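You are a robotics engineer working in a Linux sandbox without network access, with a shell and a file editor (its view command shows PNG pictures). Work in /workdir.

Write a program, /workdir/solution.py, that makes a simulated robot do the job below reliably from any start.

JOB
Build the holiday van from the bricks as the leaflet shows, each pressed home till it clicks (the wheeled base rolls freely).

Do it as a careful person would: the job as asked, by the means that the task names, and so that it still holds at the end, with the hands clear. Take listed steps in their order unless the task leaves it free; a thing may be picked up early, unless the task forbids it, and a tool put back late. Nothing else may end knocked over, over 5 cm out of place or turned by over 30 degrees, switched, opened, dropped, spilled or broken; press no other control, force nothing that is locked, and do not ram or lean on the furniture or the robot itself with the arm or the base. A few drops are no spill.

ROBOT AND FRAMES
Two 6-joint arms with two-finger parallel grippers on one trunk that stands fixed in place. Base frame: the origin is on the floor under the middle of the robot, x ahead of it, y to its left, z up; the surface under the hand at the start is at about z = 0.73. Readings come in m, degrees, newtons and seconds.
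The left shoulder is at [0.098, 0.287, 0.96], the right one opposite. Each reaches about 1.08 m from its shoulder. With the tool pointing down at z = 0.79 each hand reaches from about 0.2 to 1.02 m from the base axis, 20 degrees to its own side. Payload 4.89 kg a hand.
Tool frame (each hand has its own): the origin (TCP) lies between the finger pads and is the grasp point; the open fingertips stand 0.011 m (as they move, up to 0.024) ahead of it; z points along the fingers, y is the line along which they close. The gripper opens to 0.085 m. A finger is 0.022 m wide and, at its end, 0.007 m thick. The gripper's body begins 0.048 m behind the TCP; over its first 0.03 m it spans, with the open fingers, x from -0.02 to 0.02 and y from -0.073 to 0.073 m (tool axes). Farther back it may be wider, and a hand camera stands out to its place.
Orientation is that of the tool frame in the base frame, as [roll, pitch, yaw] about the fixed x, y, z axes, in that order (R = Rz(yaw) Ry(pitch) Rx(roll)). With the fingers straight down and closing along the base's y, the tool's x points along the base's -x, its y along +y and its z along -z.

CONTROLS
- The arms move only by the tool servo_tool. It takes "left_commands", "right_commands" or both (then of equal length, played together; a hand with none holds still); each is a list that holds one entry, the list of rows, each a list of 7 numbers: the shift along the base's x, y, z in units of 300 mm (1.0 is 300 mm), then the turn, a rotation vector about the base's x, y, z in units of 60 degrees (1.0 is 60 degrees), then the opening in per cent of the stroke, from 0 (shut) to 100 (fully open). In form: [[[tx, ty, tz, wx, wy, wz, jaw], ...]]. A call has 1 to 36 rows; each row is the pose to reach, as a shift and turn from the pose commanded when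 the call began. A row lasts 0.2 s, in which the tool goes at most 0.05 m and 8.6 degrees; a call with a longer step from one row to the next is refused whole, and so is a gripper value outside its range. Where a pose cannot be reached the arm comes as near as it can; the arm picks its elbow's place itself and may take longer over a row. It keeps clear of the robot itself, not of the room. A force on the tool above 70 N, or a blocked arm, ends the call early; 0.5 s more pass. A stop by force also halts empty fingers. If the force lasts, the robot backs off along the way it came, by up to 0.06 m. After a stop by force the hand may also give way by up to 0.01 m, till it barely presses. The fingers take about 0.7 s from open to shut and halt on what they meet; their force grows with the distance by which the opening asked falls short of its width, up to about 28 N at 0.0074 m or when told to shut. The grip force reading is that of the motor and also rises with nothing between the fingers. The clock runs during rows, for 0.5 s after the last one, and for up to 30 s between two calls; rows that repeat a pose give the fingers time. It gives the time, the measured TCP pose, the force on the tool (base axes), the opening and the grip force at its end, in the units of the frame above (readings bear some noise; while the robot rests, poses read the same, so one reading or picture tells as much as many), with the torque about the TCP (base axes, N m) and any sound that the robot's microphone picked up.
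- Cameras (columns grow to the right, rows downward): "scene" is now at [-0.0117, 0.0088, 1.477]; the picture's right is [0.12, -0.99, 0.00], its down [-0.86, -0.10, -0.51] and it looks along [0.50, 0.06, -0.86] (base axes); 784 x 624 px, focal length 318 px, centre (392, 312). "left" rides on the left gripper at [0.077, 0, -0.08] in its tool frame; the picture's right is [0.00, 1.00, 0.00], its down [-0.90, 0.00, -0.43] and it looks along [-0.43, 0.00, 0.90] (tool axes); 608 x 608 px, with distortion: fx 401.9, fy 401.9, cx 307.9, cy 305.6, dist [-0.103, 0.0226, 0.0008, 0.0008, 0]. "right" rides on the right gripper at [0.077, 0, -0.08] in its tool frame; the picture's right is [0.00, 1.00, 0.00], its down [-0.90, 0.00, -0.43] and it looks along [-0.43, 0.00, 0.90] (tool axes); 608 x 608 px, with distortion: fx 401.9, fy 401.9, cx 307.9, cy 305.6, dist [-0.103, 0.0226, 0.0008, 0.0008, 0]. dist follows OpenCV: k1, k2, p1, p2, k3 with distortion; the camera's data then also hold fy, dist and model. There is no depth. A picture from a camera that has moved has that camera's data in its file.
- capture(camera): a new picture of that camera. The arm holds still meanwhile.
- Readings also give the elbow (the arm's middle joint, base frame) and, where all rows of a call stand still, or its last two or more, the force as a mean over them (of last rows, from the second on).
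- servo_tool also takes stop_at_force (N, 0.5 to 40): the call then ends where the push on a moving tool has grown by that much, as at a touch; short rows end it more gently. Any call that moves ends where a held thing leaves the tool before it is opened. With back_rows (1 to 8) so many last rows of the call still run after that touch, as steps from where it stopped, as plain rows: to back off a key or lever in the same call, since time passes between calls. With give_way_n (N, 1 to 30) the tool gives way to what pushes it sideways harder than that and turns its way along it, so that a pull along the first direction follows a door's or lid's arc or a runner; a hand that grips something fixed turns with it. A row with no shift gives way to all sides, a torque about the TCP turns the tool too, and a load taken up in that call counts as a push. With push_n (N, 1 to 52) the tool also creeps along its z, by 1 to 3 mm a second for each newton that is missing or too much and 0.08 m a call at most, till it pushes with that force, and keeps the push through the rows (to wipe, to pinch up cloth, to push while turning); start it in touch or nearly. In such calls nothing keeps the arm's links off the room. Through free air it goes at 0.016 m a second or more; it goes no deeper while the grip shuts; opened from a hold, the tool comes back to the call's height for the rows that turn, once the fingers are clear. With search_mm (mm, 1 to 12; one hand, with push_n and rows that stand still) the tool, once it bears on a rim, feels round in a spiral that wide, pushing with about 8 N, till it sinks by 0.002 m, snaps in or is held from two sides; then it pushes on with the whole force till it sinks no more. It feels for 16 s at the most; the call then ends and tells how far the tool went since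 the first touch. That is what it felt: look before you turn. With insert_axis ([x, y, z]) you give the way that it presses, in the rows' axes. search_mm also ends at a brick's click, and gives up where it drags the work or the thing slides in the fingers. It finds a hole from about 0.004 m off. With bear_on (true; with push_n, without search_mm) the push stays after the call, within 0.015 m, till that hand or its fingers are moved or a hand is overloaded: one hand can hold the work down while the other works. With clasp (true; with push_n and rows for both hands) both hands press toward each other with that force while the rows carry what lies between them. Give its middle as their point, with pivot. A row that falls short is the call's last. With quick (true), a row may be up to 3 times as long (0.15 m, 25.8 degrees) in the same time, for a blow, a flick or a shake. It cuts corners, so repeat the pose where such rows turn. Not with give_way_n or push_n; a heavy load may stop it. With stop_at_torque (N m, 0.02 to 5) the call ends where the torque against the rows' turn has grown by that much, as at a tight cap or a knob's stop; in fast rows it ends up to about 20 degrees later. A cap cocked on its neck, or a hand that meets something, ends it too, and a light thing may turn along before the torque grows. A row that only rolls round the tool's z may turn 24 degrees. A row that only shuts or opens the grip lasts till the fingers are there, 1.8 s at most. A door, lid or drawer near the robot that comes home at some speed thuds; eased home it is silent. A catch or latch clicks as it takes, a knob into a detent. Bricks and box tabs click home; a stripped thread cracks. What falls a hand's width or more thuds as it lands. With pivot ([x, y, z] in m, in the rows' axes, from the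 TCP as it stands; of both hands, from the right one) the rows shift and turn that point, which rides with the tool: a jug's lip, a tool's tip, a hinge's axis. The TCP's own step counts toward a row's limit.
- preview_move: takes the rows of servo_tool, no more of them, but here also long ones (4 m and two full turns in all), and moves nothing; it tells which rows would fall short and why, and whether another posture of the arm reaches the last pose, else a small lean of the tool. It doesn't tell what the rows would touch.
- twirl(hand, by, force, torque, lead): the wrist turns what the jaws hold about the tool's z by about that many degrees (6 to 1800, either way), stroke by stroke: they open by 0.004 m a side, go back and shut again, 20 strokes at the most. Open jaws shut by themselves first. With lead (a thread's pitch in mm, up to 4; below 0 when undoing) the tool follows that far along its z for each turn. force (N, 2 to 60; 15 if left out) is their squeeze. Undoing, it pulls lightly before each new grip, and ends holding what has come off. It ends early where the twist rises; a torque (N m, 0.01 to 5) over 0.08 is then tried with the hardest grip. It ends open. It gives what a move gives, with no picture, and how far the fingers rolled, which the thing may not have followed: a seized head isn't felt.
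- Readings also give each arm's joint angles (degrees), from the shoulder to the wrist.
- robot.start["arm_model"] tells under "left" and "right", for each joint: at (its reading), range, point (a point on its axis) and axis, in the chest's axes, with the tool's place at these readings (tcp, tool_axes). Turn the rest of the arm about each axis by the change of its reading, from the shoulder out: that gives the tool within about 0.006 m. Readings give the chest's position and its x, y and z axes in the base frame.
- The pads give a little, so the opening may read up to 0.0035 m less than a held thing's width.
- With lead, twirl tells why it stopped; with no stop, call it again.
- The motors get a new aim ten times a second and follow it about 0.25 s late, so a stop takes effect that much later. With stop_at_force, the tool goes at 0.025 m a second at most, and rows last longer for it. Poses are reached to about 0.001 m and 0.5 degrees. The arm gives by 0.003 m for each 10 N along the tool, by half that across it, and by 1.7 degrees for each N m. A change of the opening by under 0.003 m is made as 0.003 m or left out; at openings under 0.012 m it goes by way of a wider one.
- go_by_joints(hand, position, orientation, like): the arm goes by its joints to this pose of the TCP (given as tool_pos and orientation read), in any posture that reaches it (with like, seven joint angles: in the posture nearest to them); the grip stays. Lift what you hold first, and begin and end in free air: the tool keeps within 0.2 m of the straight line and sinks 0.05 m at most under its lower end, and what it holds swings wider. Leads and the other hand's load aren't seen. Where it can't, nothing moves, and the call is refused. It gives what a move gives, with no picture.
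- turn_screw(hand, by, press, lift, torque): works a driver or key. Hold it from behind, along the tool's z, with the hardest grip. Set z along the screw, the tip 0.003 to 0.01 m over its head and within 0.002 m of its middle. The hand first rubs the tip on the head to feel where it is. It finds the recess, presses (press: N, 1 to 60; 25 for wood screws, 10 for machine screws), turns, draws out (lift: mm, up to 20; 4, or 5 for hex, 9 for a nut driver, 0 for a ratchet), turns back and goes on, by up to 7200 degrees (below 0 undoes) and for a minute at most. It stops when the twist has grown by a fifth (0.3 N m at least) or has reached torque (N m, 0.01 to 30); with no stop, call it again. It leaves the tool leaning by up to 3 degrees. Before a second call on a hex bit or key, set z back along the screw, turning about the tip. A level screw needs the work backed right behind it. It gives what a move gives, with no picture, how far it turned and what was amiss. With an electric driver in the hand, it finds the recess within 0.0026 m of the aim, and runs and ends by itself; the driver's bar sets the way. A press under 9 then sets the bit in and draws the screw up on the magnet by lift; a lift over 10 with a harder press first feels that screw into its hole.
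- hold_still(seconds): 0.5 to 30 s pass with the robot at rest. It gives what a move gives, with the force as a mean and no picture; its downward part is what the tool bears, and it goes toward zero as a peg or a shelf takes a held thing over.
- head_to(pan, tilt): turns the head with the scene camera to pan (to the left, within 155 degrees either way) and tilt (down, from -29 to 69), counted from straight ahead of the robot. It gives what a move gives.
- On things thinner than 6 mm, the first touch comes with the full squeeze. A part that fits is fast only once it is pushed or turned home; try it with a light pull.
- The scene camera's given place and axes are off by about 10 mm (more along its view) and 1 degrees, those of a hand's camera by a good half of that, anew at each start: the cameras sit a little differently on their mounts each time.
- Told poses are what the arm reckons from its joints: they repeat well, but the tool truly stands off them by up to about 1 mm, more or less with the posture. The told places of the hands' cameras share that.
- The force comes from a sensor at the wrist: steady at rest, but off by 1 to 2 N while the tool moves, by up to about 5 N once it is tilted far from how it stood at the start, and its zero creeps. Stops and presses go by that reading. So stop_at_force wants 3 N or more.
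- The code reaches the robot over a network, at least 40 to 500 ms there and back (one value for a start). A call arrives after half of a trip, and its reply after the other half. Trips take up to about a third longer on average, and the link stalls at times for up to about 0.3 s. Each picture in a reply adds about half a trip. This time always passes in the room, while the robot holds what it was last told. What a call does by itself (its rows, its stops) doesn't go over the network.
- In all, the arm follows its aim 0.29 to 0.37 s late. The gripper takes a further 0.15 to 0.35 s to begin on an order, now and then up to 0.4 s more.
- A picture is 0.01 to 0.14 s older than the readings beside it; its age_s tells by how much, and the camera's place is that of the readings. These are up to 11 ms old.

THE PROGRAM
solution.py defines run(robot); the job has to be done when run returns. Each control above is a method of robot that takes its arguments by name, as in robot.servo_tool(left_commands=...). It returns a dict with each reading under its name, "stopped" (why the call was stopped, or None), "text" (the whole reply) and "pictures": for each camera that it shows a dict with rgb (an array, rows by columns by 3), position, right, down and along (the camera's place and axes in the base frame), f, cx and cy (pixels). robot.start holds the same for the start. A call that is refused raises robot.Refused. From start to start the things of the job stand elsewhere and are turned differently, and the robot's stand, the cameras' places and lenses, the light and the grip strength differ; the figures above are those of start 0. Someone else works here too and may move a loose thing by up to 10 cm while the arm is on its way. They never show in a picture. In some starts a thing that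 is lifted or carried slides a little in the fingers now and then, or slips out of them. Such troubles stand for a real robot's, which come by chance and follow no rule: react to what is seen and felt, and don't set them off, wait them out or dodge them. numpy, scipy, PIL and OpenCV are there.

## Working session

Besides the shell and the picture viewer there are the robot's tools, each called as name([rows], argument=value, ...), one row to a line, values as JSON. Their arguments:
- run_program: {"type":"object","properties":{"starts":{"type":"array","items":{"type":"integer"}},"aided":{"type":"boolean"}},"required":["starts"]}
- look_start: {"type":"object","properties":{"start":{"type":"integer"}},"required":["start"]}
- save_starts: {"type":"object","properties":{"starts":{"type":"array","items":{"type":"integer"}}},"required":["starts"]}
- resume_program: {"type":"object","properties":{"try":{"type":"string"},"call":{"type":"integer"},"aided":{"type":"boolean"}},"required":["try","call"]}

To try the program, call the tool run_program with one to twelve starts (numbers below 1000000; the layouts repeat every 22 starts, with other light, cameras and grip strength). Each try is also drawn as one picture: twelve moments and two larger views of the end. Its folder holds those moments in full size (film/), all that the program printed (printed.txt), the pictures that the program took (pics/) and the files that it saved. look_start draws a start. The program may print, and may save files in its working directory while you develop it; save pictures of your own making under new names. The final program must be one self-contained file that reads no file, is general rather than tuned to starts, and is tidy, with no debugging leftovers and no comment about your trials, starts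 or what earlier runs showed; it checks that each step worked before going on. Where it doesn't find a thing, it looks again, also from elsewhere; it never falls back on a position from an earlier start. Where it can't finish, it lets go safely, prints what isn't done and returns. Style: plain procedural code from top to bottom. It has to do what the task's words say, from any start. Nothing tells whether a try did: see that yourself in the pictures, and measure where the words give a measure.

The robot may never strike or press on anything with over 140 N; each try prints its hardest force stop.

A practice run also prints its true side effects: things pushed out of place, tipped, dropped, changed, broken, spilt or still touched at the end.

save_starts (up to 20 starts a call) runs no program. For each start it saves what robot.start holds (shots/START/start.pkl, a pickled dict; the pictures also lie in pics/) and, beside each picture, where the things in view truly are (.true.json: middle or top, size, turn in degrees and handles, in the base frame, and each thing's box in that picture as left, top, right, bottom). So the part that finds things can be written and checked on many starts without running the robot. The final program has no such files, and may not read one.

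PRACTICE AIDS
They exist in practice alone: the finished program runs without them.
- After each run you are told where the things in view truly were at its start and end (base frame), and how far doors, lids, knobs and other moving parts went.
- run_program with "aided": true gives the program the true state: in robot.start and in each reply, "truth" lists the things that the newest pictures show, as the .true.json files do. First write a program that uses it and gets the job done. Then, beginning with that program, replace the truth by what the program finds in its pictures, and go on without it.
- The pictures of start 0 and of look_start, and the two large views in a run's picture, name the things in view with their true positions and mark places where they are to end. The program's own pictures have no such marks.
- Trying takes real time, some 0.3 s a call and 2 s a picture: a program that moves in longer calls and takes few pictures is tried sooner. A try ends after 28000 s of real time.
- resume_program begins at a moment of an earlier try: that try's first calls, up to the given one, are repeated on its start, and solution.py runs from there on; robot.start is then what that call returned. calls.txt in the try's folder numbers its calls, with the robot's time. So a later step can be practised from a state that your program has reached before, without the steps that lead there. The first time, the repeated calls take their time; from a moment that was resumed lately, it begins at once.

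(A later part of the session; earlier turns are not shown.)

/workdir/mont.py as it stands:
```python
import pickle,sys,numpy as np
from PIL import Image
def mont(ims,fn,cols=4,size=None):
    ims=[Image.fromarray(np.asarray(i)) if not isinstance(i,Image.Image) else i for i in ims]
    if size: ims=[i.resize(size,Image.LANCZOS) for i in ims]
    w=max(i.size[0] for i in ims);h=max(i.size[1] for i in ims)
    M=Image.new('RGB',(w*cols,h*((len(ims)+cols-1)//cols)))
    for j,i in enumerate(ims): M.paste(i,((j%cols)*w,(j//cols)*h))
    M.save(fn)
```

```bash
cd /workdir; sed -n '/BUILD 4/,$p' runs/020_start73/log.txt | cut -c6-220 | head -110
```

```text
171  #### BUILD 4 windscreen
171  > fetch (windscreen, [24.0 0.0 51.1 y0.0 t0.0])
171   = plan_for <left windscreen tool[505.6 91.9 773.0 y83.7 t180.0] w64/75 BUILD> 
171   > inspect (left, windscreen[505.6 91.9 740.9 y83.7 t0.0] s0.72/1.00 r572, -96.28)
172    . l 10  [505.6 91.4 847.6 y83.6 t179.7] [-0.01 -0.51  0.37] F [0.7, -0.3, 0.3] w75.5 t395 
173    look left view48
173    = detect (plate[549.9 171.7 741.9 y46.5 t0.0] s0.86/0.99 r681, windscreen[505.4 92.1 741.9 y83.7 t0.0] s0.86/1.00 r690) 
173   < inspect windscreen[505.4 92.1 742.0 y83.7 t0.0] s0.86/1.00 r690 
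173   = plan_for <left windscreen tool[505.4 92.1 774.1 y83.7 t180.0] w64/75 BUILD> 
173   > grasp (<left windscreen tool[505.4 92.1 774.1 y83.7 t180.0] w64/75 BUILD>)
174    . l 4  [505.9 92.6 829.5 y83.7 t179.8] [0.49 0.5  0.44] F [0.7, -0.5, 1.4] w75.5 t402 
175    . l 15 {'stop_at_force': 6} [505.2 92.2 773.5 y83.7 t179.8] [-0.21  0.1  -0.56] F [0.3, -0.4, 0.9] w75.5 t406 
176    . l 1  [505.3 92.2 773.8 y83.7 t179.6] [-0.03  0.06 -0.03] F [-0.1, -0.4, 0.8] w63.7 t408 
176   < grasp True 
176  < fetch True 
176  > put_on ([24.0 0.0 51.1 y0.0 t0.0])
177   . l 11  [698.1 167.2 847.6 y134.4 t179.7] [-0.08  0.57  0.17] F [-0.1, -0.3, 0.8] w63.7 t411 
178    look left view49
178    = see_held True [-0.8 -0.4 32.1 y-180.0 t179.5]
178    = track_van True van[681.5 183.5 742.0 y-45.6 t0.0] s0.69/0.77 r0
178   = measure None [0.2 0.1 22.4 y-0.0 t0.2]
179   . l 2  [697.9 167.0 847.5 y134.3 t179.7] [ 0.07 -0.33 -0.1 ] F [-0.2, 0.1, 0.9] w63.7 t413 
180   . l 6 {'stop_at_force': 5} [698.1 167.2 831.1 y134.8 t179.5] [ 0.27 -0.13  0.12] F [0.8, -0.3, 0.9] w63.7 t415 
181    look left view50
181    = see_held True [-0.7 -0.0 33.0 y-180.0 t179.3]
181    = track_van True van[681.4 183.8 741.9 y-45.6 t0.0] s0.64/0.76 r0
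181   = measure None [0.5 0.2 5.1 y0.4 t0.3]
182   . l 2  [698.1 167.1 831.1 y134.8 t179.5] [ 0.64 -0.34 -0.67] F [0.6, -0.3, 1.0] w63.7 t417 
183   . l 2  [697.0 167.1 832.0 y134.3 t179.2] [-0.46 -0.34  0.23] F [0.2, -0.1, 0.7] w63.7 t418 
184   . l 2  [697.0 167.1 832.0 y134.3 t179.2] [-0.46 -0.34  0.23] F [0.9, -0.2, 1.0] w63.7 t419 
185   . l 2  [698.1 167.3 831.8 y134.3 t179.5] [ 0.64 -0.14  0.03] F [-0.2, -0.5, 0.8] w63.7 t421 
186   . l 2  [698.1 167.3 831.7 y134.3 t179.5] [ 0.64 -0.14 -0.07] F [0.0, -0.4, 0.9] w63.7 t422 
187   . l 2  [696.7 168.2 831.9 y134.3 t179.2] [-0.76  0.76  0.13] F [0.3, -0.6, 0.7] w63.7 t423 
188   . l 2  [697.0 167.1 832.0 y134.3 t179.2] [-0.46 -0.34  0.23] F [0.5, -0.4, 0.4] w63.7 t424 
189   . l 9  [698.3 166.2 828.9 y134.2 t178.7] [ 1.02 -1.1   7.34] F [-2.4, -2.3, 17.7] w63.7 t427 
190    look left view51
190    = see_held True [-0.6 -0.3 32.6 y-180.0 t179.3]
190    = track_van True van[682.2 182.3 742.2 y-45.5 t0.0] s0.63/0.77 r0
190   = measure None [0.2 -0.3 3.0 y-0.3 t0.7]
191   . l 3  [698.3 166.3 828.9 y134.2 t178.6] [ 1.02 -1.    9.72] F [-0.8, -1.1, 20.8] w63.7 t429 
192    look left view52
192    = see_held True [-0.7 -0.2 32.8 y-180.0 t179.3]
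192    = track_van True van[682.3 182.6 742.1 y-45.5 t0.0] s0.63/0.77 r0
192   = measure None [0.3 -0.4 2.9 y-0.3 t0.7]
193   . l 4  [698.7 165.7 828.7 y134.2 t178.3] [ 1.42 -1.6  13.66] F [-2.3, -2.8, 28.7] w63.7 t432 
194    look left view53
194    = see_held True [-0.7 -0.1 32.2 y-180.0 t179.4]
194    = track_van True van[683.3 181.7 742.0 y-45.5 t0.0] s0.63/0.76 r0
194   = measure None [-0.2 -0.5 3.5 y-0.3 t1.1]
195   . l 4  [699.2 165.1 827.8 y134.1 t178.2] [ 1.92 -2.2  16.5 ] F [-3.1, -3.6, 33.0] w63.7 t434 
196    look left view54
196    = see_held True [-1.4 0.3 31.6 y-180.0 t179.2]
196    = track_van True van[684.3 180.9 742.1 y-45.5 t0.0] s0.68/0.76 r0
196   = measure None [0.0 -0.1 3.1 y-0.4 t2.6]
197   . l 8  [699.5 165.3 829.6 y134.4 t178.4] [ 0.3   0.2  -0.86] F [-0.2, 0.1, -0.6] w63.7 t437 
198    look left view55
198    = see_held True [-1.6 0.2 31.3 y-180.0 t178.6]
198     = track_van True van[684.1 180.6 743.8 y-45.9 t0.0] s0.43/0.76 r0
198    = track_van True van[684.1 180.6 743.8 y-45.9 t0.0] s0.43/0.76 r0
198   = measure None [0.2 0.6 3.4 y0.3 t3.0]
199   . l 9  [699.6 164.7 824.2 y134.4 t178.3] [ 0.28 -0.48  4.7 ] F [-3.1, -3.5, 11.4] w63.7 t441 
200    look left view56
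200    = see_held True [-1.5 0.1 31.3 y-180.0 t178.7]
200    = track_van True van[684.0 180.6 742.0 y-45.8 t0.0] s0.67/0.73 r0
200   = measure None [0.7 0.2 -0.2 y0.2 t3.0]
201   . l 3  [699.5 165.0 824.2 y134.4 t178.4] [-0.1  0.3  0. ] F [0.7, -0.3, 0.6] w63.7 t443 
202  . l 1  [699.5 165.0 824.3 y134.4 t178.4] [-0.1  0.3  0.1] F [0.2, -0.7, 0.7] w75.5 t445 
203  . l 4  [698.3 165.8 878.9 y134.4 t178.4] [-0.19 -0.36 -0.28] F [0.5, -0.4, 0.4] w75.5 t446 
204   look left view57
204   = track_van True van[683.7 180.9 741.6 y-45.8 t0.0] s0.67/0.67 r0
204  = check_seat [-2.7 0.1 0.8 y0.1 t0.0] 
204  > fetch (windscreen, [24.0 0.0 51.1 y0.0 t0.0])
204   > search_round (windscreen, [683.7 180.9 769.3])
205    . l 6  [683.8 181.2 889.4 y159.1 t179.8] [0.06 0.32 0.11] F [1.1, -0.6, 0.7] w85.1 t450 
206    look left view58
206    = track_van True van[683.7 180.8 741.9 y-45.9 t0.0] s0.51/1.00 r0
206    = detect_stray windscreen[700.5 163.7 793.5 y134.1 t3.4] s0.85/0.90 r452 
206    = detect (green[731.5 1.0 738.7 y44.6 t0.0] s0.76/0.65 r146, plate[549.6 171.7 741.9 y46.5 t0.0] s0.80/0.63 r397) 
206   < search_round True 
206   = plan_for <left windscreen tool[699.2 165.1 825.5 y134.1 t176.6] w64/75 BUILD> 
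206   > inspect (left, windscreen[700.5 163.7 793.5 y134.1 t3.4] s0.85/0.90 r452, -45.86)
207    . l 6  [699.5 165.5 899.5 y133.9 t179.8] [-0.12  0.83 -0.29] F [0.5, -0.1, 0.3] w85.1 t465 
208    look left view59
208    = track_van True van[683.6 180.9 742.0 y-45.8 t0.0] s0.56/1.00 r0
208   < inspect windscreen[700.5 163.8 793.3 y134.2 t3.4] s0.90/0.91 r452 
208   = plan_for <left windscreen tool[699.2 165.2 825.4 y134.2 t176.6] w64/75 BUILD> 
208   > grasp (<left windscreen tool[699.2 165.2 825.4 y134.2 t176.6] w64/75 BUILD>)
209    . l 3  [696.9 167.1 881.1 y134.0 t176.9] [-0.08 -0.43  0.83] F [0.4, -0.3, 0.3] w74.2 t467 
210    . l 15 {'stop_at_force': 6} [698.9 165.5 825.5 y134.5 t176.6] [-0.28  0.34  0.13] F [0.6, -0.2, 0.9] w74.2 t471 
211    . l 1  [698.9 165.5 825.7 y134.5 t176.6] [-0.17  0.2   0.28] F [0.5, 0.1, 1.9] w63.7 t472 
211   < grasp True 
211  < fetch True 
211  > put_on ([24.0 0.0 51.1 y0.0 t0.0])
212   . l 3  [700.4 163.6 847.2 y134.0 t180.0] [ 0.03 -0.13 -0.23] F [0.1, -0.3, -1.0] w63.7 t474 
213    look left view60
213    = see_held True [-1.1 0.3 32.5 y-180.0 t179.9]
213     = track_van False van[683.6 180.9 742.0 y-45.8 t0.0] s0.56/1.00 r0
213    = track_van False van[683.6 180.9 742.0 y-45.8 t0.0] s0.56/1.00 r0
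213   = measure the van has moved [1.3 0.2 21.6 y-0.2 t0.1]
213  < put_on the van has moved 
213  > seek_van (left)
214   . l 15  [684.2 181.1 1012.4 y-135.1 t179.9] [0.56 0.16 0.41] F [0.3, -0.7, -0.8] w63.7 t479 
215   look left view61
215   = detect () 
216   . l 15  [684.0 180.8 1012.2 y-45.0 t179.9] [ 0.36 -0.14  0.21] F [0.4, -0.8, -0.6] w63.7 t488 
217   look left view62
217   = detect () 
218   . l 15  [604.0 133.6 1012.1 y-135.0 t179.7] [-0.5 -0.   0.1] F [0.3, -0.3, -0.4] w63.7 t497 
219   look left view63
219   = detect () 
```

```bash
cd /workdir; cat vis.py t22.py st.py; python3 st.py 020_ | head -200
```

```text
import glob,pickle
for f in sorted(glob.glob('/workdir/src/[a-z]_*.py')): exec(compile(open(f).read(),f,'exec'))
np.set_printoptions(precision=2,suppress=True,linewidth=170)
from mont import mont
def tool_of(r,h): return frame(Rotation.from_euler('xyz',r[h+'_orientation'],degrees=True).as_matrix(),r[h+'_tool_pos'])
def view_of(x,fix=None):
    h=x['hand']
    if h=='scene': return make_view(x['pic'])
    return make_view(x['pic'],tool_of(x['r'],h),x['r'][h+'_opening'],fix)
def things_of(x):
    t=x['truth']; t=t['things'] if isinstance(t,dict) else t
    return [a for a in t if 'size' in a]
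NAMES={'blue two-by-four brick':('brick',-90),'blue two-by-four sloped brick':('slope',0),'white one-by-four window frame':('windscreen',-90),'white one-by-three window frame':('window',0),'white three-by-four building plate':('plate',-90),'red two-by-two brick':('red',0),'yellow two-by-two brick':('yellow',0),'green round brick':('green',0),'dark grey wheeled base':('van',0)}
def true_pose(t):
    k,d=NAMES[t['name']]
    return k,frame(turn('z',t['yaw']+d),[t['centre'][0],t['centre'][1],t['foot_top_z'][0]])
def draw(view,items,zoom=4,pad=15,gamma=0.8,blockers=()):
    P=[project(view,carry(p,visible_edges(view,m,p,blockers)[0][:,:3])) for m,p in items]
    A=np.vstack(P); lo=np.maximum(A.min(0)-pad,0).astype(int); hi=(A.max(0)+pad).astype(int)
    im=(255*(view['rgb'][lo[1]:hi[1],lo[0]:hi[0]]/255)**gamma).astype(np.uint8)
    im=cv2.resize(im,None,fx=zoom,fy=zoom,interpolation=cv2.INTER_CUBIC)
    for i,p in enumerate(P):
        for q in (p-lo+0.5)*zoom-0.5: cv2.circle(im,tuple(np.round(q*8).astype(int)),8 if zoom>2 else 4,[(0,255,0),(255,0,255),(255,255,0)][i%3],-1,cv2.LINE_AA,3)
    return im
def load(run,n):
    """view, job from a dev run"""
    v=pickle.load(open('/workdir/runs/%s/view%03d.pkl'%(run,n),'rb'))
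    t=v['told']; pic=dict(rgb=v['rgb'],position=t[:3,3],right=t[:3,0],down=t[:3,1],along=t[:3,2],f=v['focal'][0],fy=v['focal'][1],cx=v['centre'][0],cy=v['centre'][1],dist=v['dist'])
    view=make_view(pic,v['tool'],v['opening'],inverse(t)@v['camera']); view['hiding']=v['hiding']
    job=v['job']; job['now']=v['now']
    MODELS['van']=build_model('van')
    for k,s in job['built']: MODELS['van']=joined(MODELS['van'],k,s)
    return view,job
def seat_of(i):
    _,k,a,l,h=LEAFLET[i]; return k,frame(None,(a*PITCH,l*PITCH,DECK+h))
def P(pose): return '[%.1f %.1f %.1f y%.1f t%.1f]' % (*(pose[:3, 3] * 1000), heading(pose), angle(pose[:3, 2], UP))
def agree(view,model,pose,blockers=()):
    e,_=visible_edges(view,model,pose,blockers)
    pts,slope,off,st,w=match_edges(view,e,pose,1.5)
    return project(view,pts),st*np.exp(-0.5*(off/0.6)**2),w
def draw2(view,items,zoom=2,box=None,gamma=0.8):
    """items: (model,pose,blockers); green = found, red = missing"""
    R=[agree(view,*it) for it in items]; A=np.vstack([r[0] for r in R])
    lo=np.maximum(A.min(0)-10,0).astype(int); hi=(A.max(0)+10).astype(int)
    if box is not None: lo,hi=np.array(box[:2]),np.array(box[2:])
    im=(255*(view['rgb'][lo[1]:hi[1],lo[0]:hi[0]]/255)**gamma).astype(np.uint8)
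    im=cv2.resize(im,None,fx=zoom,fy=zoom,interpolation=cv2.INTER_CUBIC); raw=im.copy()
    for p,a,w in R:
        for q,s in zip((p-lo+0.5)*zoom-0.5,a): cv2.circle(im,tuple(np.round(q*8).astype(int)),9,(0,255,0) if s>0.5 else (255,0,0),-1,cv2.LINE_AA,3)
    return np.hstack([raw,im])
def save(name,ims,cols=1):
    from PIL import Image
    h=max(i.shape[0] for i in ims); w=max(i.shape[1] for i in ims); rows=-(-len(ims)//cols)
    o=np.zeros((rows*h,cols*w,3),np.uint8)
    for k,i in enumerate(ims): o[k//cols*h:k//cols*h+i.shape[0],k%cols*w:k%cols*w+i.shape[1]]=i
    Image.fromarray(o).save(name)
from vis import *
import sys
ims=[]
run=sys.argv[1]
for n in map(int,sys.argv[2:]):
    v,job=load(run,n); h=job['held']; m=MODELS[h['kind']]
    vb=[moved_solids(MODELS['van']['bodies'],job['van']['pose'])]
    r=locate(v,m,v['tool']@h['grip'],3*MM,3*MM,vb); print(r['support'],P(inverse(v['tool'])@r['pose']))
    ld=[moved_solids(m['solids'],r['pose'])]
    q=locate(v,MODELS['van'],job['van']['pose'],3*MM,3*MM,ld); print(q['support'],P(q['pose']),P(job['van']['pose']))
    print([round(fit([v], MODELS["van"], q["pose"] @ frame(None, PITCH * np.array(hop)), blockers=ld)['support'],2) for hop in ((1, 0, 0), (-1, 0, 0), (0, 1, 0), (0, -1, 0))])
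    ims.append(draw2(v,[(m,r['pose'],vb),(MODELS['van'],q['pose'],ld)],1.6,(90,60,530,460)))
save('o.png',ims)
import sys,re,glob
# compact history of every put_on
for run in sys.argv[1:]:
  for d in sorted(glob.glob('runs/%s*'%run)):
    print(d); cur=None; F=0; n=0
    for l in open(d+'/log.txt'):
        if 'BUILD ' in l and '####' in l: name=' '.join(l.split()[-2:])
        if '> put_on' in l: cur=[]; n=0
        if cur is None: continue
        m=re.search(r'\. ([lr]) .*F \[([-\d.]+), ([-\d.]+), ([-\d.]+)\]',l)
        if m:
            F=float(m.group(4)); hand=m.group(1); n+=1
            if 'heard' in l: cur.append('%s@%.0f'%(l.split('heard')[1].strip(': \n')[:12],F))
            if 'STOP' in l: cur.append('STOP')
        m=re.search(r'= measure (.*?) ?\[([-\d.]+) ([-\d.]+) ([-\d.]+)',l)
        if m:
            if float(m.group(4))<50 or m.group(1)!='None': cur.append('%s(%s %s|%s%s)'%('' if m.group(1)=='None' else m.group(1)[:8],m.group(2),m.group(3),m.group(4),' F%.0f'%F if F>4 else '')+('x%d'%n if n>2 else '')); 
            n=0
        if '> push_home' in l: cur.append('PUSH')
        m=re.search(r'check_seat (.*)',l)
        if m: cur.append('seat'+m.group(1).strip())
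        if ('####' in l or '> fetch' in l or 'END' in l or '> put_back' in l) and cur is not None:
            print('  ',last,hand,' '.join(cur)[:int(__import__('os').environ.get('W',330))]); cur=None
        last=name
runs/020_start66
   0 brick l (1.9 -0.1|33.0) (0.2 0.2|6.4) (-0.2 0.1|3.1 F16)x6 click@24 seat[0.0 0.0 0.1 y-0.0 t0.0]
   1 brick l (-2.2 -0.9|41.2) (-1.5 -0.4|6.4) (0.4 -0.0|3.0 F19)x9 click@18 seat[-0.2 -0.0 -0.3 y0.1 t0.0]
   2 brick l (2.5 -0.2|42.0) (1.5 0.3|5.2) (1.1 0.2|1.1 F16)x5 (1.0 0.1|-0.1 F17) click@33 seat[0.0 0.0 0.1 y-0.1 t0.0]
   3 slope r (0.9 0.5|41.4) (1.5 0.4|5.3) (0.7 0.1|2.5 F18)x6 click@17 seat[0.1 0.1 0.3 y-0.0 t0.0]
   4 windscreen l (0.9 -0.3|21.7) (-0.1 0.4|5.7) click@12 seat[-0.1 0.1 0.4 y-0.2 t0.0]
   5 brick r (-0.0 -0.4|5.9) (0.0 -0.1|3.0 F14)x8 (-0.2 -0.1|0.6 F18) click@28 seat[-0.1 -0.1 -0.3 y0.2 t0.0]
   6 window l (-0.9 -0.1|20.6) (0.4 -0.1|5.0) click@12 seat[0.6 -0.0 0.9 y0.1 t0.0]
   7 window l (-2.1 0.1|20.3) (-0.2 -0.2|4.9)x5 click@11 seat[-0.1 -0.1 0.2 y-0.0 t0.0]
   8 brick l (-0.5 0.1|40.3) (-1.3 0.2|5.6) (-0.3 -0.1|2.7 F18)x6 (-0.5 -0.1|2.2 F23) click@25 seat[-0.1 -0.2 -0.3 y0.3 t0.0]
   9 plate l (0.3 -0.2|21.2) (0.8 -0.2|6.0) (-0.7 0.2|4.0 F20)x4 (-0.8 0.2|5.3) (0.1 -0.1|3.2 F18)x6 (0.1 -0.1|3.0 F22) (0.0 -0.1|2.6 F26) (-0.8 -0.1|0.3 F32) seat[0.3 -0.1 0.9 y0.1 t0.0] PUSH click@38 seat[-0.3 -0.1 -0.3 y0.2 t0.0]
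   10 plate r (1.5 -0.0|28.8) (2.1 -0.2|5.8) (0.2 -0.1|3.0 F15) (0.4 -0.1|2.4 F20) (1.2 -0.0|0.6 F26) (0.3 -0.0|1.0 F32) seat[-0.1 -0.1 1.2 y-0.1 t0.0] PUSH click@26 seat[0.2 -0.1 0.1 y-0.1 t0.0]
   11 yellow l (-0.1 -0.2|22.0) (-0.4 0.0|5.5) click@10 seat[-0.5 -0.0 -0.4 y0.1 t0.0]
   12 red r (-1.3 -0.2|40.8) (-0.8 0.2|6.1) click@9 seat[-0.2 -0.1 -0.4 y0.1 t0.0]
   13 green r (1.6 -0.2|41.6) (0.9 0.1|6.2) (0.1 -0.1|0.2 F11) click@21 seat[0.3 -0.0 -0.6 y0.1 t0.0]
runs/020_start67
   0 brick l (0.5 0.1|33.1) (-0.1 -0.0|5.6) (-0.5 -0.1|2.5 F15) click@16 seat[0.0 -0.0 0.1 y0.0 t0.0]
   1 brick l (-0.8 0.2|41.0) (-2.2 -0.6|5.5) (-0.4 0.1|2.5 F15) (-0.7 0.1|1.9 F21) click@19 seat[-0.3 -0.1 -0.4 y0.0 t0.0]
   2 brick l (0.4 -0.2|41.1)x3 (1.7 -0.2|5.9) (-0.0 0.0|2.9 F18) click@16 seat[-0.1 -0.0 0.3 y-0.1 t0.0]
   3 slope r (3.7 -0.2|41.1) (1.3 -0.3|6.0) (-0.3 0.0|3.5 F14) (-0.0 -0.2|4.3) (-0.0 -0.4|5.4) (-0.2 -0.1|3.5 F12)x5 click@15 seat[0.6 0.0 -0.4 y-0.2 t0.0]
   4 windscreen r (0.3 0.2|22.3) (-0.2 -0.4|5.5) click@9 seat[-0.1 -0.2 -0.0 y-0.2 t0.0]
   5 brick r (0.4 0.2|6.0) (-0.9 -0.0|2.1 F14) (-0.8 -0.1|1.9 F21) (-0.4 -0.1|-0.2 F25) click@34 seat[-0.2 -0.1 -0.1 y-0.1 t0.0]
   6 window l (-1.0 -0.3|20.9) (0.2 -0.3|5.0)x4 click@10 seat[0.1 -0.1 0.5 y0.2 t0.0]
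   7 window l (-1.4 -0.1|21.2) (0.3 -0.0|5.4)x9 click@8 seat[0.3 0.2 0.5 y-0.2 t0.0]
   8 brick l (-1.2 -0.1|41.5) (-1.2 -0.3|5.8) (-0.8 -0.1|2.0 F14)x9 click@17 seat[-0.1 -0.2 -0.2 y-0.1 t0.0]
   9 plate l (-0.5 -0.2|22.1) (0.1 -0.4|5.4) (0.5 -0.0|3.6 F15)x8 (0.1 -0.0|3.2) (0.1 -0.0|3.1 F18) (-0.4 -0.0|1.6 F25) (-0.1 -0.1|0.5 F31) seat[0.3 -0.0 0.7 y-0.1 t0.0] PUSH click@36 seat[0.0 -0.1 -0.0 y0.0 t0.0]
   10 plate r (3.8 -0.3|28.8) (1.5 -0.2|5.9) (0.2 -0.0|3.0 F14) (0.1 -0.0|2.7 F20) (0.1 -0.1|0.9 F24) click@30 seat[0.1 -0.0 -0.2 y0.0 t0.0]
   11 yellow l (0.6 -0.3|21.7) (-0.0 0.1|5.4) (-1.0 -0.1|-0.4 F9)x4 click@16 seat[-0.2 -0.1 -0.3 y0.1 t0.0]
   12 red r (-0.2 -0.6|40.4) (-1.9 -0.2|5.3) (-0.9 -0.2|-0.6 F8)x7 click@21 seat[-0.0 -0.1 -0.1 y0.1 t0.0]
   13 green r (1.9 -0.1|41.5) (1.3 0.3|5.3) (0.3 -0.0|0.2 F8)x5 click@20 seat[0.4 -0.0 -0.8 y0.4 t0.0]
runs/020_start68
   0 brick l (0.2 -0.4|32.9) (-0.4 -0.1|5.9) (-0.7 0.1|2.4 F16)x4 (-0.3 0.1|0.4 F18) (-0.3 -0.0|0.2 F30) click@24 seat[-0.1 -0.0 -0.2 y-0.1 t0.0]
   1 brick l (-1.7 -0.0|41.1) (-2.2 0.3|5.3) (-0.7 0.0|2.7 F15) (-0.2 -0.0|0.3 F17) click@28 seat[-0.2 -0.0 -0.1 y0.0 t0.0]
   2 brick l (1.6 0.3|41.8) (1.1 0.5|5.8) (0.5 -0.0|2.5 F17) click@16 seat[-0.1 0.0 0.2 y-0.0 t0.0]
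   3 slope r (0.4 -0.3|40.8) (2.0 0.2|5.2) (0.6 -0.1|2.9 F13)x3 (0.6 0.0|2.4 F19) click@23 seat[0.5 -0.0 -0.0 y-0.1 t0.0]
   4 windscreen l (0.2 0.1|21.7) (-0.3 -0.3|5.6) (0.5 0.0|-0.0 F8)x9 click@22 seat[-0.3 0.2 0.0 y0.1 t0.0]
   5 brick r (0.3 -0.2|5.2) (-0.4 0.1|2.6 F11) (-0.3 0.1|2.1 F20) click@16 seat[0.2 0.2 -0.3 y-0.0 t0.0]
   6 window l thud STOP st@-0 STOP it slipp(-66.3 -105.9|60.7)
   6 window l (-2.2 -0.3|20.6) (0.4 0.3|6.3)x3 click@8 seat[0.2 0.0 0.2 y-0.1 t0.0]
   7 window l STOP
runs/020_start69
   0 brick l (0.5 0.3|32.5) (0.1 -0.3|6.5) (-0.3 0.1|2.9 F15)x4 (0.2 0.1|0.8 F18) (-0.3 -0.0|0.3 F28) click@34 seat[0.0 0.1 0.1 y-0.1 t0.0]
   1 brick l (-2.0 -0.3|40.8) (-1.0 0.2|6.2) (0.5 -0.0|3.3 F16)x5 click@17 seat[-0.3 -0.0 -0.2 y-0.1 t0.0]
   2 brick l (2.2 0.1|40.8) (1.3 -0.3|5.2) (0.5 0.0|2.6 F15)x9 (0.7 0.0|-0.2 F17) click@24 seat[0.1 -0.0 -0.0 y0.0 t0.0]
   3 slope l (1.9 0.1|40.8) (1.4 -0.4|5.5) (1.3 0.1|2.1 F12)x4 click@18 seat[0.3 0.1 -0.2 y0.2 t0.0]
   4 windscreen l (0.7 0.1|21.9) (-0.2 0.1|5.9) click@11 seat[-0.6 0.2 0.2 y0.4 t0.0]
   5 brick r (0.4 0.4|5.6) (0.3 0.4|3.1 F14)x7 (0.1 0.4|2.6 F19) click@25 seat[0.3 0.1 -0.3 y0.0 t0.0]
   6 window l (-1.1 0.4|20.6) STOP (-0.0 -0.6|19.5)x9 (0.0 -0.6|20.5) (0.2 0.1|4.5)x9 (0.7 0.2|6.0) click@13 seat[0.4 -0.0 0.3 y0.1 t0.0]
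   7 window l (-1.2 0.1|20.2) (-0.2 0.2|5.6)x3 click@7 seat[-0.0 -0.1 0.3 y-0.2 t0.0]
   8 brick l (-2.3 0.5|41.1) (-1.3 0.1|6.2) (-0.2 0.1|2.8 F15) (-0.0 0.1|2.6 F22) click@26 seat[-0.1 -0.1 -0.5 y0.1 t0.0]
   9 plate l (-1.1 0.0|22.0) (0.3 0.0|5.3) (-0.3 -0.1|2.5 F16) (-0.3 -0.0|2.2 F20) (-0.1 0.0|0.5 F25) (-0.4 0.0|-0.1 F32) seat[0.4 0.1 0.4 y-0.1 t0.0] PUSH click@34 seat[0.1 0.1 -0.5 y-0.1 t0.0]
   10 plate r (1.9 -0.7|28.6) (1.9 -0.0|5.3) (0.7 0.2|2.8 F12)x3 (0.9 0.3|2.1 F21) (0.9 0.2|0.1 F23) click@30 seat[0.2 0.1 -0.1 y0.0 t0.0]
   11 yellow l (-0.5 -0.4|22.8) (0.7 0.0|6.0) (-0.1 0.0|0.8 F10)x9 (-0.4 -0.0|0.4 F20) click@30 seat[-0.2 -0.0 -0.6 y-0.1 t0.0]
   12 red r (-2.2 -0.2|36.7) (-0.4 0.4|6.6) (0.1 0.0|0.7 F10)x3 click@21 seat[-0.3 -0.0 -0.7 y-0.3 t0.0]
   13 green r (1.9 -0.5|41.5) (1.3 0.2|5.8) click@9 seat[0.2 0.2 -0.6 y-0.1 t0.0]
runs/020_start70
   0 brick l (0.3 0.7|32.4) (-0.4 -0.2|5.7) (-0.6 -0.2|2.5 F18)x9 (-0.7 -0.2|-0.0 F17) click@29 seat[-0.1 -0.1 -0.1 y0.0 t0.0]
   1 brick l (-1.4 -0.0|40.7) (-1.6 0.1|5.0) (-1.4 -0.6|3.6 F17)x9 (-1.5 -0.6|5.8) (-0.7 -0.0|2.2 F17)x4 click@15 seat[-0.1 0.0 -0.3 y-0.2 t0.0]
   2 brick l (1.4 -0.1|41.3) (1.7 0.2|5.6) (0.3 0.1|2.6 F18)x3 it sits (0.8 0.4|-0.1 F17) (0.4 0.0|0.0 F20) click@1 seat[0.5 0.0 -0.0 y0.1 t0.0]
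   3 slope r (1.0 -1.7|40.6) (0.8 0.0|6.1) (0.1 0.0|3.0 F14) click@17 seat[0.1 0.0 -0.4 y-0.0 t0.0]
   4 windscreen l (0.4 1.8|21.5) (0.0 0.0|5.3) click@11 seat[-0.0 -0.0 0.0 y-0.1 t0.0]
   5 brick r (0.4 -0.4|5.6) (-0.8 -0.1|2.3 F17)x8 (-0.8 -0.2|2.0 F21) click@24 seat[-0.3 -0.1 -0.3 y0.1 t0.0]
   6 window r (-1.8 0.3|20.0) (0.0 0.0|5.8)x6 (-0.2 -0.1|4.5 F19) (-0.2 0.4|5.1) (-0.4 0.3|3.9 F19)x4 (-0.3 0.3|5.9) (-0.7 0.5|4.0 F17)x9 (-1.1 0.6|5.7) (-1.1 0.4|3.6 F16)x7 (0.1 0.4|6.0) (-0.4 0.7|3.7 F20) (-1.3 0.7|5.5) (-0.6 -0.8|-0.2 F9)x3 click@21 seat[0.1 -0.5 0.3 y-0.1 t0.0]
   7 window l (-1.0 0.3|19.6) (-0.9 0.2|20.9) (0.3 0.2|6.3)x9 click@11 seat[1.0 -0.0 1.5 y-0.1 t0.0]
   8 brick l (-2.4 0.1|40.8) (-1.0 -0.1|5.8) (-0.6 0.1|2.1 F20) (-0.6 0.1|2.1 F22) click@24 seat[-0.2 0.2 -0.2 y-0.3 t0.0]
   9 plate l (0.1 -0.3|21.7) (0.1 -0.4|4.9) (-0.0 -0.1|3.1 F17)x7 (-0.3 -0.1|2.8 F16) (-0.2 -0.1|2.7 F22) (-0.2 -0.1|2.7 F38) seat[0.1 0.1 2.7 y-0.3 t0.0] PUSH click@36 seat[0.1 0.0 -0.0 y-0.2 t0.0]
   10 plate l (1.7 0.2|28.2) (1.1 -0.3|6.4) (-0.3 0.0|3.3 F17)x7 (0.0 -0.0|2.3 F18) it sits (0.0 -0.1|-1.2 F22) it sits (-1.1 -0.1|-1.6 F40) seat[-0.1 0.1 1.5 y0.5 t0.0] PUSH click@25 seat[-0.0 -0.0 0.0 y0.1 t0.0]
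   11 yellow l (-0.9 -0.2|20.7) (-0.8 0.4|6.1) (-0.4 -0.0|-0.1 F10)x7 click@21 seat[-0.2 -0.1 -0.5 y0.2 t0.0]
   12 red r (-2.5 -0.6|41.4) (-2.1 -0.2|5.6) (-0.8 -0.2|-0.5 F10) click@20 seat[0.0 -0.1 -0.2 y0.1 t0.0]
   13 green r (2.0 -0.2|41.6) (1.6 -0.0|5.0) (0.8 0.1|0.2 F9) click@21 seat[0.4 -0.0 -1.0 y-0.0 t0.0]
runs/020_start73
   0 brick l (0.5 0.1|33.3) (-0.7 0.2|5.1) (-0.8 0.1|2.2 F15) (-1.1 -0.0|-0.8 F18) click@29 seat[0.1 0.0 0.1 y-0.0 t0.0]
   1 brick l (-2.2 0.1|40.3)x3 (-1.7 -0.6|5.5) (0.1 -0.1|3.2 F16)x3 (0.1 -0.0|0.6 F17) click@28 seat[-0.2 0.0 -0.1 y0.1 t0.0]
   2 brick l (0.8 -0.3|41.3) (1.5 0.0|5.4) (0.2 -0.1|2.8 F16) (0.3 -0.0|0.0 F17) (0.4 0.0|-0.2 F27) (0.0 0.1|0.1 F37) seat[-0.0 0.1 0.1 y0.0 t0.0] PUSH seat[0.2 0.0 -0.1 y-0.1 t0.0] PUSH seat[0.3 0.0 -0.4 y0.0 t0.0]
   3 slope r STOP it slipp(26.7 -50.5|42.3)
   3 slope l (2.2 -0.5|41.8) (2.0 0.1|5.3) (0.6 0.1|2.7 F15) click@18 seat[0.3 -0.1 -0.0 y0.1 t0.0]
   4 windscreen l (0.2 0.1|22.4) (0.5 0.2|5.1) (0.2 -0.3|3.0 F18)x8 (0.3 -0.4|2.9 F21) (-0.2 -0.5|3.5 F29) (0.0 -0.1|3.1 F33) (0.2 0.6|3.4) (0.7 0.2|-0.2 F11) seat[-2.7 0.1 0.8 y0.1 t0.0]
   4 windscreen l the van (1.3 0.2|21.6)
runs/020_start77
   0 brick l (0.0 0.6|32.7) (-0.0 0.0|5.5) (-0.5 -0.0|2.5 F16) click@14 seat[-0.0 -0.0 0.0 y-0.2 t0.0]
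   1 brick l STOP it slipp(-3.6 99.4|41.1)
   1 brick l (-1.7 -0.1|40.6) (-1.7 0.1|5.5) (-0.3 -0.1|2.5 F15)x7 click@13 seat[-0.2 -0.1 -0.2 y-0.1 t0.0]
   2 brick l (0.8 -0.4|41.6) (0.8 0.2|5.6) (0.5 0.0|2.5 F17)x3 it sits (0.0 -0.1|0.0 F18) (-0.0 0.2|0.4 F20) seat[0.2 0.1 0.2 y0.1 t0.0] PUSH click@27 seat[0.2 -0.0 0.0 y-0.2 t0.0]
   3 slope r (1.7 -0.6|40.2) (1.9 -0.3|5.3) (0.6 0.0|2.6 F14) (0.9 0.3|-0.0 F16) click@20 seat[-0.1 -0.1 0.3 y-0.0 t0.0]
   4 windscreen l (-0.4 1.3|22.7) (0.2 0.2|5.0) click@14 seat[-0.1 -0.2 0.2 y-0.3 t0.0]
   5 brick l (-0.6 -0.6|5.3) (-0.9 -0.3|2.3 F15)x8 it sits (-1.2 -0.5|-0.7 F16) click@20 seat[-0.2 -0.1 -0.2 y-0.1 t0.0]
   6 window l (-1.5 -0.1|20.6) STOP (-1.6 0.2|19.1)x9 (-1.2 0.1|20.4) STOP (-0.7 -0.4|18.8)x6 (-0.2 -0.4|21.3) (0.2 0.7|5.8)x4 (0.3 0.4|4.5 F21)x3 (0.6 -0.5|6.3) click@14 seat[0.5 -0.2 1.1 y-0.0 t0.0]
   7 window l (-0.3 0.2|21.3) STOP (-0.2 0.1|19.8)x3 (0.4 -0.1|5.5)x6 click@11 seat[0.7 -0.1 1.3 y-0.2 t0.0]
   8 brick r (-1.1 -0.2|41.6) (-1.5 -0.2|5.2) (-0.3 0.2|2.9 F15)x3 click@19 seat[-0.2 0.2 0.1 y-0.1 t0.0]
   9 plate l (-0.5 0.7|21.8) (0.2 -0.1|6.1) (-0.1 -0.0|3.4 F18) (-0.3 -0.1|3.0 F15) (-0.3 -0.1|2.9 F24) (-0.3 -0.1|2.9 F20) (-0.5 -0.1|2.9) (-0.4 -0.1|2.8 F18) (-0.4 -0.1|2.8 F19) seat[0.1 -0.1 3.0 y0.1 t0.0] PUSH click@45 seat[-0.1 -0.0 -0.1 y-0.1 t0.0]
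   10 plate r (1.3 -0.6|28.2) (1.6 -0.0|5.0) (-0.0 -0.0|3.0 F17)x3 it sits (0.2 0.2|0.5 F16) it sits (0.5 -0.1|-2.4 F23) it sits (1.0 -0.1|-2.9 F36) seat[-0.2 0.2 1.6 y0.5 t0.0] PUSH click@37 seat[0.2 -0.0 -0.2 y-0.0 t0.0]
   11 yellow l (-0.4 1.2|22.9) (-0.3 -0.0|5.8) (-0.2 -0.0|-0.2 F10) (-0.2 0.0|-0.2 F21) (-0.1 0.0|-0.1 F27) (-0.1 -0.0|-0.2 F36) seat[-0.3 0.0 -0.4 y-0.1 t0.0] PUSH seat[-0.3 -0.0 -0.5 y-0.1 t0.0] PUSH seat[-0.2 0.0 -0.3 y-0.2 t0.0]
   12 red r (-1.1 -0.1|41.6) (-1.4 -0.4|5.9) (-0.7 -0.2|-0.6 F8)x9 click@22 seat[0.1 0.0 -0.1 y0.1 t0.0]
   13 green r thud STOP st@-1 STOP it slipp(-219.8 14.7|41.5)
   13 green r (3.5 -0.0|41.2) (0.7 0.1|5.2) click@12 seat[0.5 -0.0 -1.1 y0.2 t0.0]
runs/020_start79
   0 brick l (0.2 0.0|33.0) (-0.0 0.2|5.3) (-0.3 -0.1|2.9 F16) click@18 seat[-0.0 -0.1 0.0 y-0.0 t0.0]
   1 brick r (-2.0 0.6|41.0) (-1.8 0.2|5.5) (-0.3 -0.1|2.7 F14) click@22 seat[-0.1 -0.1 -0.2 y-0.0 t0.0]
   2 brick l (1.4 -0.7|40.9) (1.7 -0.2|5.3) (0.4 0.1|2.6 F18)x3 (0.3 0.1|0.3 F17) click@30 seat[-0.1 0.0 0.2 y0.0 t0.0]
   3 slope r (1.4 0.1|41.2) (0.7 0.2|6.2) (-0.0 0.1|3.0 F18)x9 click@16 seat[0.4 0.1 0.1 y0.2 t0.0]
   4 windscreen l (0.2 -1.0|21.7) (-0.1 0.3|5.7) click@10 seat[-0.2 -0.1 0.4 y0.1 t0.0]
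   5 brick r (-0.1 0.3|5.6) (-0.7 -0.1|2.2 F17)x3 (-0.7 -0.1|1.8 F21) click@25 seat[-0.0 -0.0 -0.1 y-0.1 t0.0]
   6 window l (-1.3 0.2|20.6) STOP (-1.2 0.1|19.5)x7 (-0.5 0.2|21.0) STOP (-0.5 0.0|19.7)x5 (0.2 -0.2|5.3) click@14 seat[1.4 -0.1 2.3 y-0.0 t0.0]
   7 window l (-1.9 0.1|19.6) (-1.8 0.0|21.0) (0.3 0.4|5.5)x9 click@13 seat[0.3 -0.1 0.6 y-0.2 t0.0]
   8 brick r (-1.6 0.3|41.8) (-1.1 -0.2|5.6) (-0.1 0.1|2.8 F17) (-0.2 0.1|2.5 F21) (-0.0 0.2|0.6 F20) seat[-0.3 0.2 0.1 y-0.6 t0.0] PUSH click@26 seat[-0.0 -0.0 -0.0 y-0.0 t0.0]
   9 plate l (-0.2 0.9|21.5) (0.0 0.1|6.2) (0.2 -0.0|3.5 F16) (-0.2 -0.0|2.9 F20) (-0.2 0.0|2.4 F22) seat[0.3 -0.0 2.6 y-0.1 t0.0] PUSH click@34 seat[-0.1 0.0 -0.2 y-0.1 t0.0]
   10 plate r (0.9 -0.3|27.5) (1.3 0.4|5.6) (0.1 0.1|3.2 F16)x5 (0.0 0.0|2.9 F20) (0.7 0.0|1.2 F22) seat[-0.3 0.1 1.4 y-0.0 t0.0] PUSH click@24 seat[0.0 0.0 0.2 y0.1 t0.0]
   11 yellow l (1.4 -0.5|22.4) (0.1 -0.6|5.8) click@11 seat[-0.4 -0.2 -0.6 y-0.0 t0.0]
   12 red r (-1.4 0.5|41.3) (-1.8 -0.0|6.2) click@9 seat[-0.7 0.0 -0.8 y-0.1 t0.0]
   13 green r (2.1 0.5|41.1) (1.1 0.6|5.4) (0.7 0.1|0.3 F11)x3 click@20 seat[0.4 0.1 -1.0 y0.2 t0.0]
runs/020_start83
   0 brick l (0.3 -0.2|32.4) (-0.1 -0.4|5.4) (-0.4 -0.0|2.8 F16)x6 (-0.6 -0.0|0.1 F17) click@28 seat[-0.2 -0.0 -0.1 y0.1 t0.0]
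   1 brick l (-1.9 -0.3|41.8) (-0.5 0.1|6.1) (0.3 -0.1|3.1 F17) (-0.0 0.0|-0.1 F21) (-0.0 -0.0|-0.2 F24) (0.1 -0.0|-0.5 F27) seat[-0.2 0.0 -0.4 y-0.1 t0.0] PUSH seat[-0.1 0.1 -0.4 y-0.0 t0.0] PUSH seat[-0.2 0.1 -0.6 y-0.0 t0.0]
   2 brick l (1.4 0.0|40.8) (1.8 0.4|5.5) (-0.0 -0.0|3.0 F16)x5 click@17 seat[0.1 0.0 -0.2 y-0.0 t0.0]
   3 slope l (1.4 -0.2|41.8) (2.4 0.3|5.9) (0.5 -0.2|2.8 F15) click@16 seat[0.1 0.0 0.1 y0.0 t0.0]
   4 windscreen l (-0.5 -0.5|21.5) (0.1 -0.1|5.9) (0.6 0.1|-0.1 F10)x3 click@18 seat[-0.3 0.0 0.1 y0.1 t0.0]
   5 brick l (0.5 0.1|5.0) (0.2 0.1|2.7 F14)x3 (0.2 0.2|-0.5 F19) click@27 seat[0.4 0.2 0.5 y0.1 t0.0]
   6 window l (-1.9 -0.2|19.7) (-0.1 0.1|6.3)x9 click@8 seat[0.5 -0.3 0.8 y0.1 t0.0]
   7 window l (-2.1 0.2|19.9) (0.1 0.1|6.9) click@8 seat[-0.4 0.1 -0.1 y-0.1 t0.0]
   8 brick l (-1.1 0.2|42.4) (-2.2 0.1|5.7) (-0.0 0.1|2.9 F14) (-0.0 0.0|2.5 F22) click@24 seat[0.1 0.0 0.1 y0.2 t0.0]
   9 plate l (-0.9 -0.0|22.3)x3 (-0.2 0.0|5.7) (0.1 -0.1|3.1 F17) (0.2 -0.1|3.2 F21) (-0.1 -0.0|2.5 F26) (-0.7 -0.2|1.0 F27) seat[0.5 0.0 1.4 y0.3 t0.0] PUSH click@34 seat[-0.0 0.1 -0.3 y0.0 t0.0]
   10 plate l (2.3 0.1|28.1) (1.0 0.5|5.8) (0.5 -0.0|2.6 F14)x8 (0.5 -0.0|2.0 F20) (0.5 0.0|1.2 F26) (0.3 0.0|0.2 F30) pop@1 seat[0.1 -0.0 0.3 y-0.1 t0.0] PUSH click@24 seat[0.1 -0.0 -0.0 y-0.0 t0.0]
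   11 yellow l (-0.2 -0.4|21.6) (0.4 0.4|6.1) (-0.3 0.1|0.5 F10)x4 (-0.1 0.1|0.7 F21) click@27 seat[-0.3 -0.0 -0.7 y0.1 t0.0]
   12 red l (-1.5 -0.2|40.8) (-1.4 0.1|5.8) click@9 seat[-0.6 0.0 -0.9 y-0.3 t0.0]
   13 green l (1.5 -0.3|41.9) (1.0 -0.2|5.7) (0.4 0.0|0.2 F9)x9 click@19 seat[0.4 -0.0 -0.9 y-0.0 t0.0]
runs/020_start85
   0 brick l (0.6 -0.0|32.8) (-0.1 0.4|6.2) (-0.6 -0.0|2.4 F18)x8 (-0.8 0.0|-0.1 F17) (-0.4 0.0|0.1 F29) click@35 seat[0.1 0.1 0.2 y-0.0 t0.0]
   1 brick l (-1.4 -0.4|40.7)x3 (-1.5 0.0|5.4) (-0.5 -0.0|2.6 F16)x3 click@17 seat[-0.5 -0.1 -0.3 y-0.1 t0.0]
   2 brick l (1.8 -0.2|41.9) (2.3 0.0|5.4) (0.7 0.1|2.5 F18)x3 (0.6 0.0|2.3 F20) click@23 seat[0.1 0.0 -0.1 y-0.0 t0.0]
   3 slope l (1.2 -0.4|41.4) (2.0 -0.1|5.4) (0.5 0.1|2.9 F15)x6 click@18 seat[0.5 -0.1 -0.3 y-0.0 t0.0]
   4 windscreen l (-0.2 0.1|21.8) (-0.0 0.1|5.5) click@11 seat[-0.0 0.1 0.0 y0.0 t0.0]
   5 brick r (-0.1 -0.5|5.5) (0.3 0.8|3.0 F13)x4 (0.4 0.9|2.8 F24) (0.5 0.8|2.9 F24) (0.4 0.8|3.0 F35) seat[0.7 -5.3 3.8 y-0.0 t0.0]
   5 brick l (-0.3 0.3|5.4) (-0.7 -0.1|2.5 F13)x7 (-0.6 -0.1|0.0 F18) click@29 seat[-0.2 -0.1 -0.3 y0.1 t0.0]
   6 window l (-1.6 -0.5|20.3) (-0.1 -0.2|4.9)x3 click@11 seat[-0.4 -0.0 0.0 y0.0 t0.0]
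   7 window l (-1.2 0.1|20.3) (-0.2 -0.1|5.2)x4 click@11 seat[0.1 0.1 0.4 y-0.1 t0.0]
   8 brick r (-0.7 -0.0|40.1) (-1.5 -0.1|6.6) (-0.3 -0.0|3.0 F12)x3 (-0.2 -0.0|2.8 F21) click@23 seat[-0.3 -0.0 -0.5 y0.0 t0.0]
   9 plate r (-0.8 -0.4|22.0) (0.3 0.4|6.2) (-0.4 -0.0|3.0 F14)x4 (-0.3 -0.0|2.8 F21) (-0.2 -0.0|2.3 F25) (-0.7 -0.0|1.1 F31) seat[0.4 0.0 1.0 y0.3 t0.0] PUSH click STOP s@3 STOP seat[-0.2 -0.0 -0.3 y0.0 t0.0]
   10 plate l (1.4 0.4|28.0) (1.1 0.1|5.7) (-0.1 -0.1|3.4 F15) (0.2 -0.1|2.7 F24) click@24 seat[0.3 -0.1 -0.1 y-0.1 t0.0]
   11 yellow l (-0.1 -0.0|21.7) (-0.3 0.8|5.8) (-0.2 0.1|1.0 F10)x3 (-0.8 -0.0|-0.4 F23) click@24 seat[-0.4 -0.0 -0.8 y-0.2 t0.0]
   12 red l (-1.2 0.1|40.7) (-1.4 -0.1|5.5) (-0.4 -0.1|0.4 F10)x5 click@21 seat[-0.3 -0.1 -0.7 y-0.4 t0.0]
   13 green r (1.7 -0.6|40.5) (2.0 0.2|5.3) (1.2 -0.0|-0.0 F10)x6 (1.2 -0.0|-0.5 F21) click@26 seat[0.5 0.0 -0.9 y0.1 t0.0]
runs/020_start87
   0 brick l (0.7 0.9|33.6) (-0.6 0.1|5.2) (0.4 -0.3|3.8 F22)x5 (-1.3 -0.1|5.2) (-0.2 -0.3|3.4 F17) (-0.4 -0.1|1.6 F17) click@28 seat[0.1 -0.1 0.2 y-0.1 t0.0]
   1 brick l (-2.2 0.2|40.9) (-1.6 -0.3|6.2) (0.0 -0.1|3.0 F16)x6 (0.1 -0.1|0.6 F15) click@21 seat[0.0 -0.1 0.1 y-0.1 t0.0]
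   2 brick r (0.2 -0.1|40.7) (1.9 -0.1|4.8) (0.0 0.1|3.1 F14)x4 click@19 seat[0.0 -0.0 0.2 y0.2 t0.0]
   3 slope r (1.2 -0.2|40.0) (1.5 -0.2|5.7) (-0.1 -0.0|3.1 F17)x7 (0.1 -0.0|0.5 F17) click@27 seat[0.4 0.1 -0.1 y0.3 t0.0]
   4 windscreen l (0.3 -0.4|21.7) (-0.3 0.6|5.4) (-0.1 0.0|0.5 F10)x3 click@22 seat[-0.4 -0.1 -0.1 y0.1 t0.0]
   5 brick r (0.2 -0.3|5.5) (-0.5 0.1|2.5 F16)x9 (-0.5 0.2|0.3 F18) click@27 seat[0.1 0.1 0.0 y-0.1 t0.0]
   6 window l (-1.0 -0.2|21.5) (0.4 -0.1|6.0) click@14 seat[1.9 -0.2 2.9 y-0.0 t0.0]
   7 window l (-1.1 -0.5|20.9) (0.8 0.5|5.4)x8 click@12 seat[1.3 -0.1 2.1 y-0.0 t0.0]
   8 brick l (-1.7 -0.2|41.7) (-1.2 0.0|5.8) (-0.4 0.2|2.2 F18)x3 click@16 seat[-0.1 0.1 -0.3 y-0.3 t0.0]
   9 plate l (0.4 -0.2|21.3) (-0.1 -0.1|6.1) (-0.3 0.2|2.8 F18) (-0.1 0.1|2.8 F22) (-0.3 0.1|2.0 F24) (-0.4 0.1|1.0 F32) seat[0.9 0.1 1.0 y-0.2 t0.0] PUSH click@34 seat[0.1 0.1 0.1 y-0.2 t0.0]
   10 plate r (-0.0 0.3|27.4) (1.7 -0.2|5.6) (1.0 -0.2|4.2 F17)x8 (1.2 -0.2|5.0) (0.6 -0.2|4.1 F18)x6 (0.6 -0.1|4.9) (-0.3 -0.1|3.3 F16) (0.7 -0.1|1.4 F19) (0.4 -0.0|1.4 F25) (0.3 0.0|1.4 F34) seat[-0.5 0.0 1.7 y0.2 t0.0] PUSH click@23 seat[0.1 -0.0 -0.1 y0.2 t0.0]
   11 yellow l (0.9 -0.2|21.7) (-0.5 -0.2|5.9) click@10 seat[0.4 -0.1 0.1 y-0.3 t0.0]
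   12 red r (-1.9 0.8|41.2) (-1.6 -0.2|5.1) click@9 seat[-0.3 -0.0 -0.3 y0.3 t0.0]
   13 green r (1.8 0.5|41.6) (1.7 -0.4|5.3) (0.2 -0.0|0.0 F9) click@23 seat[0.5 -0.0 -1.3 y0.0 t0.0]
```

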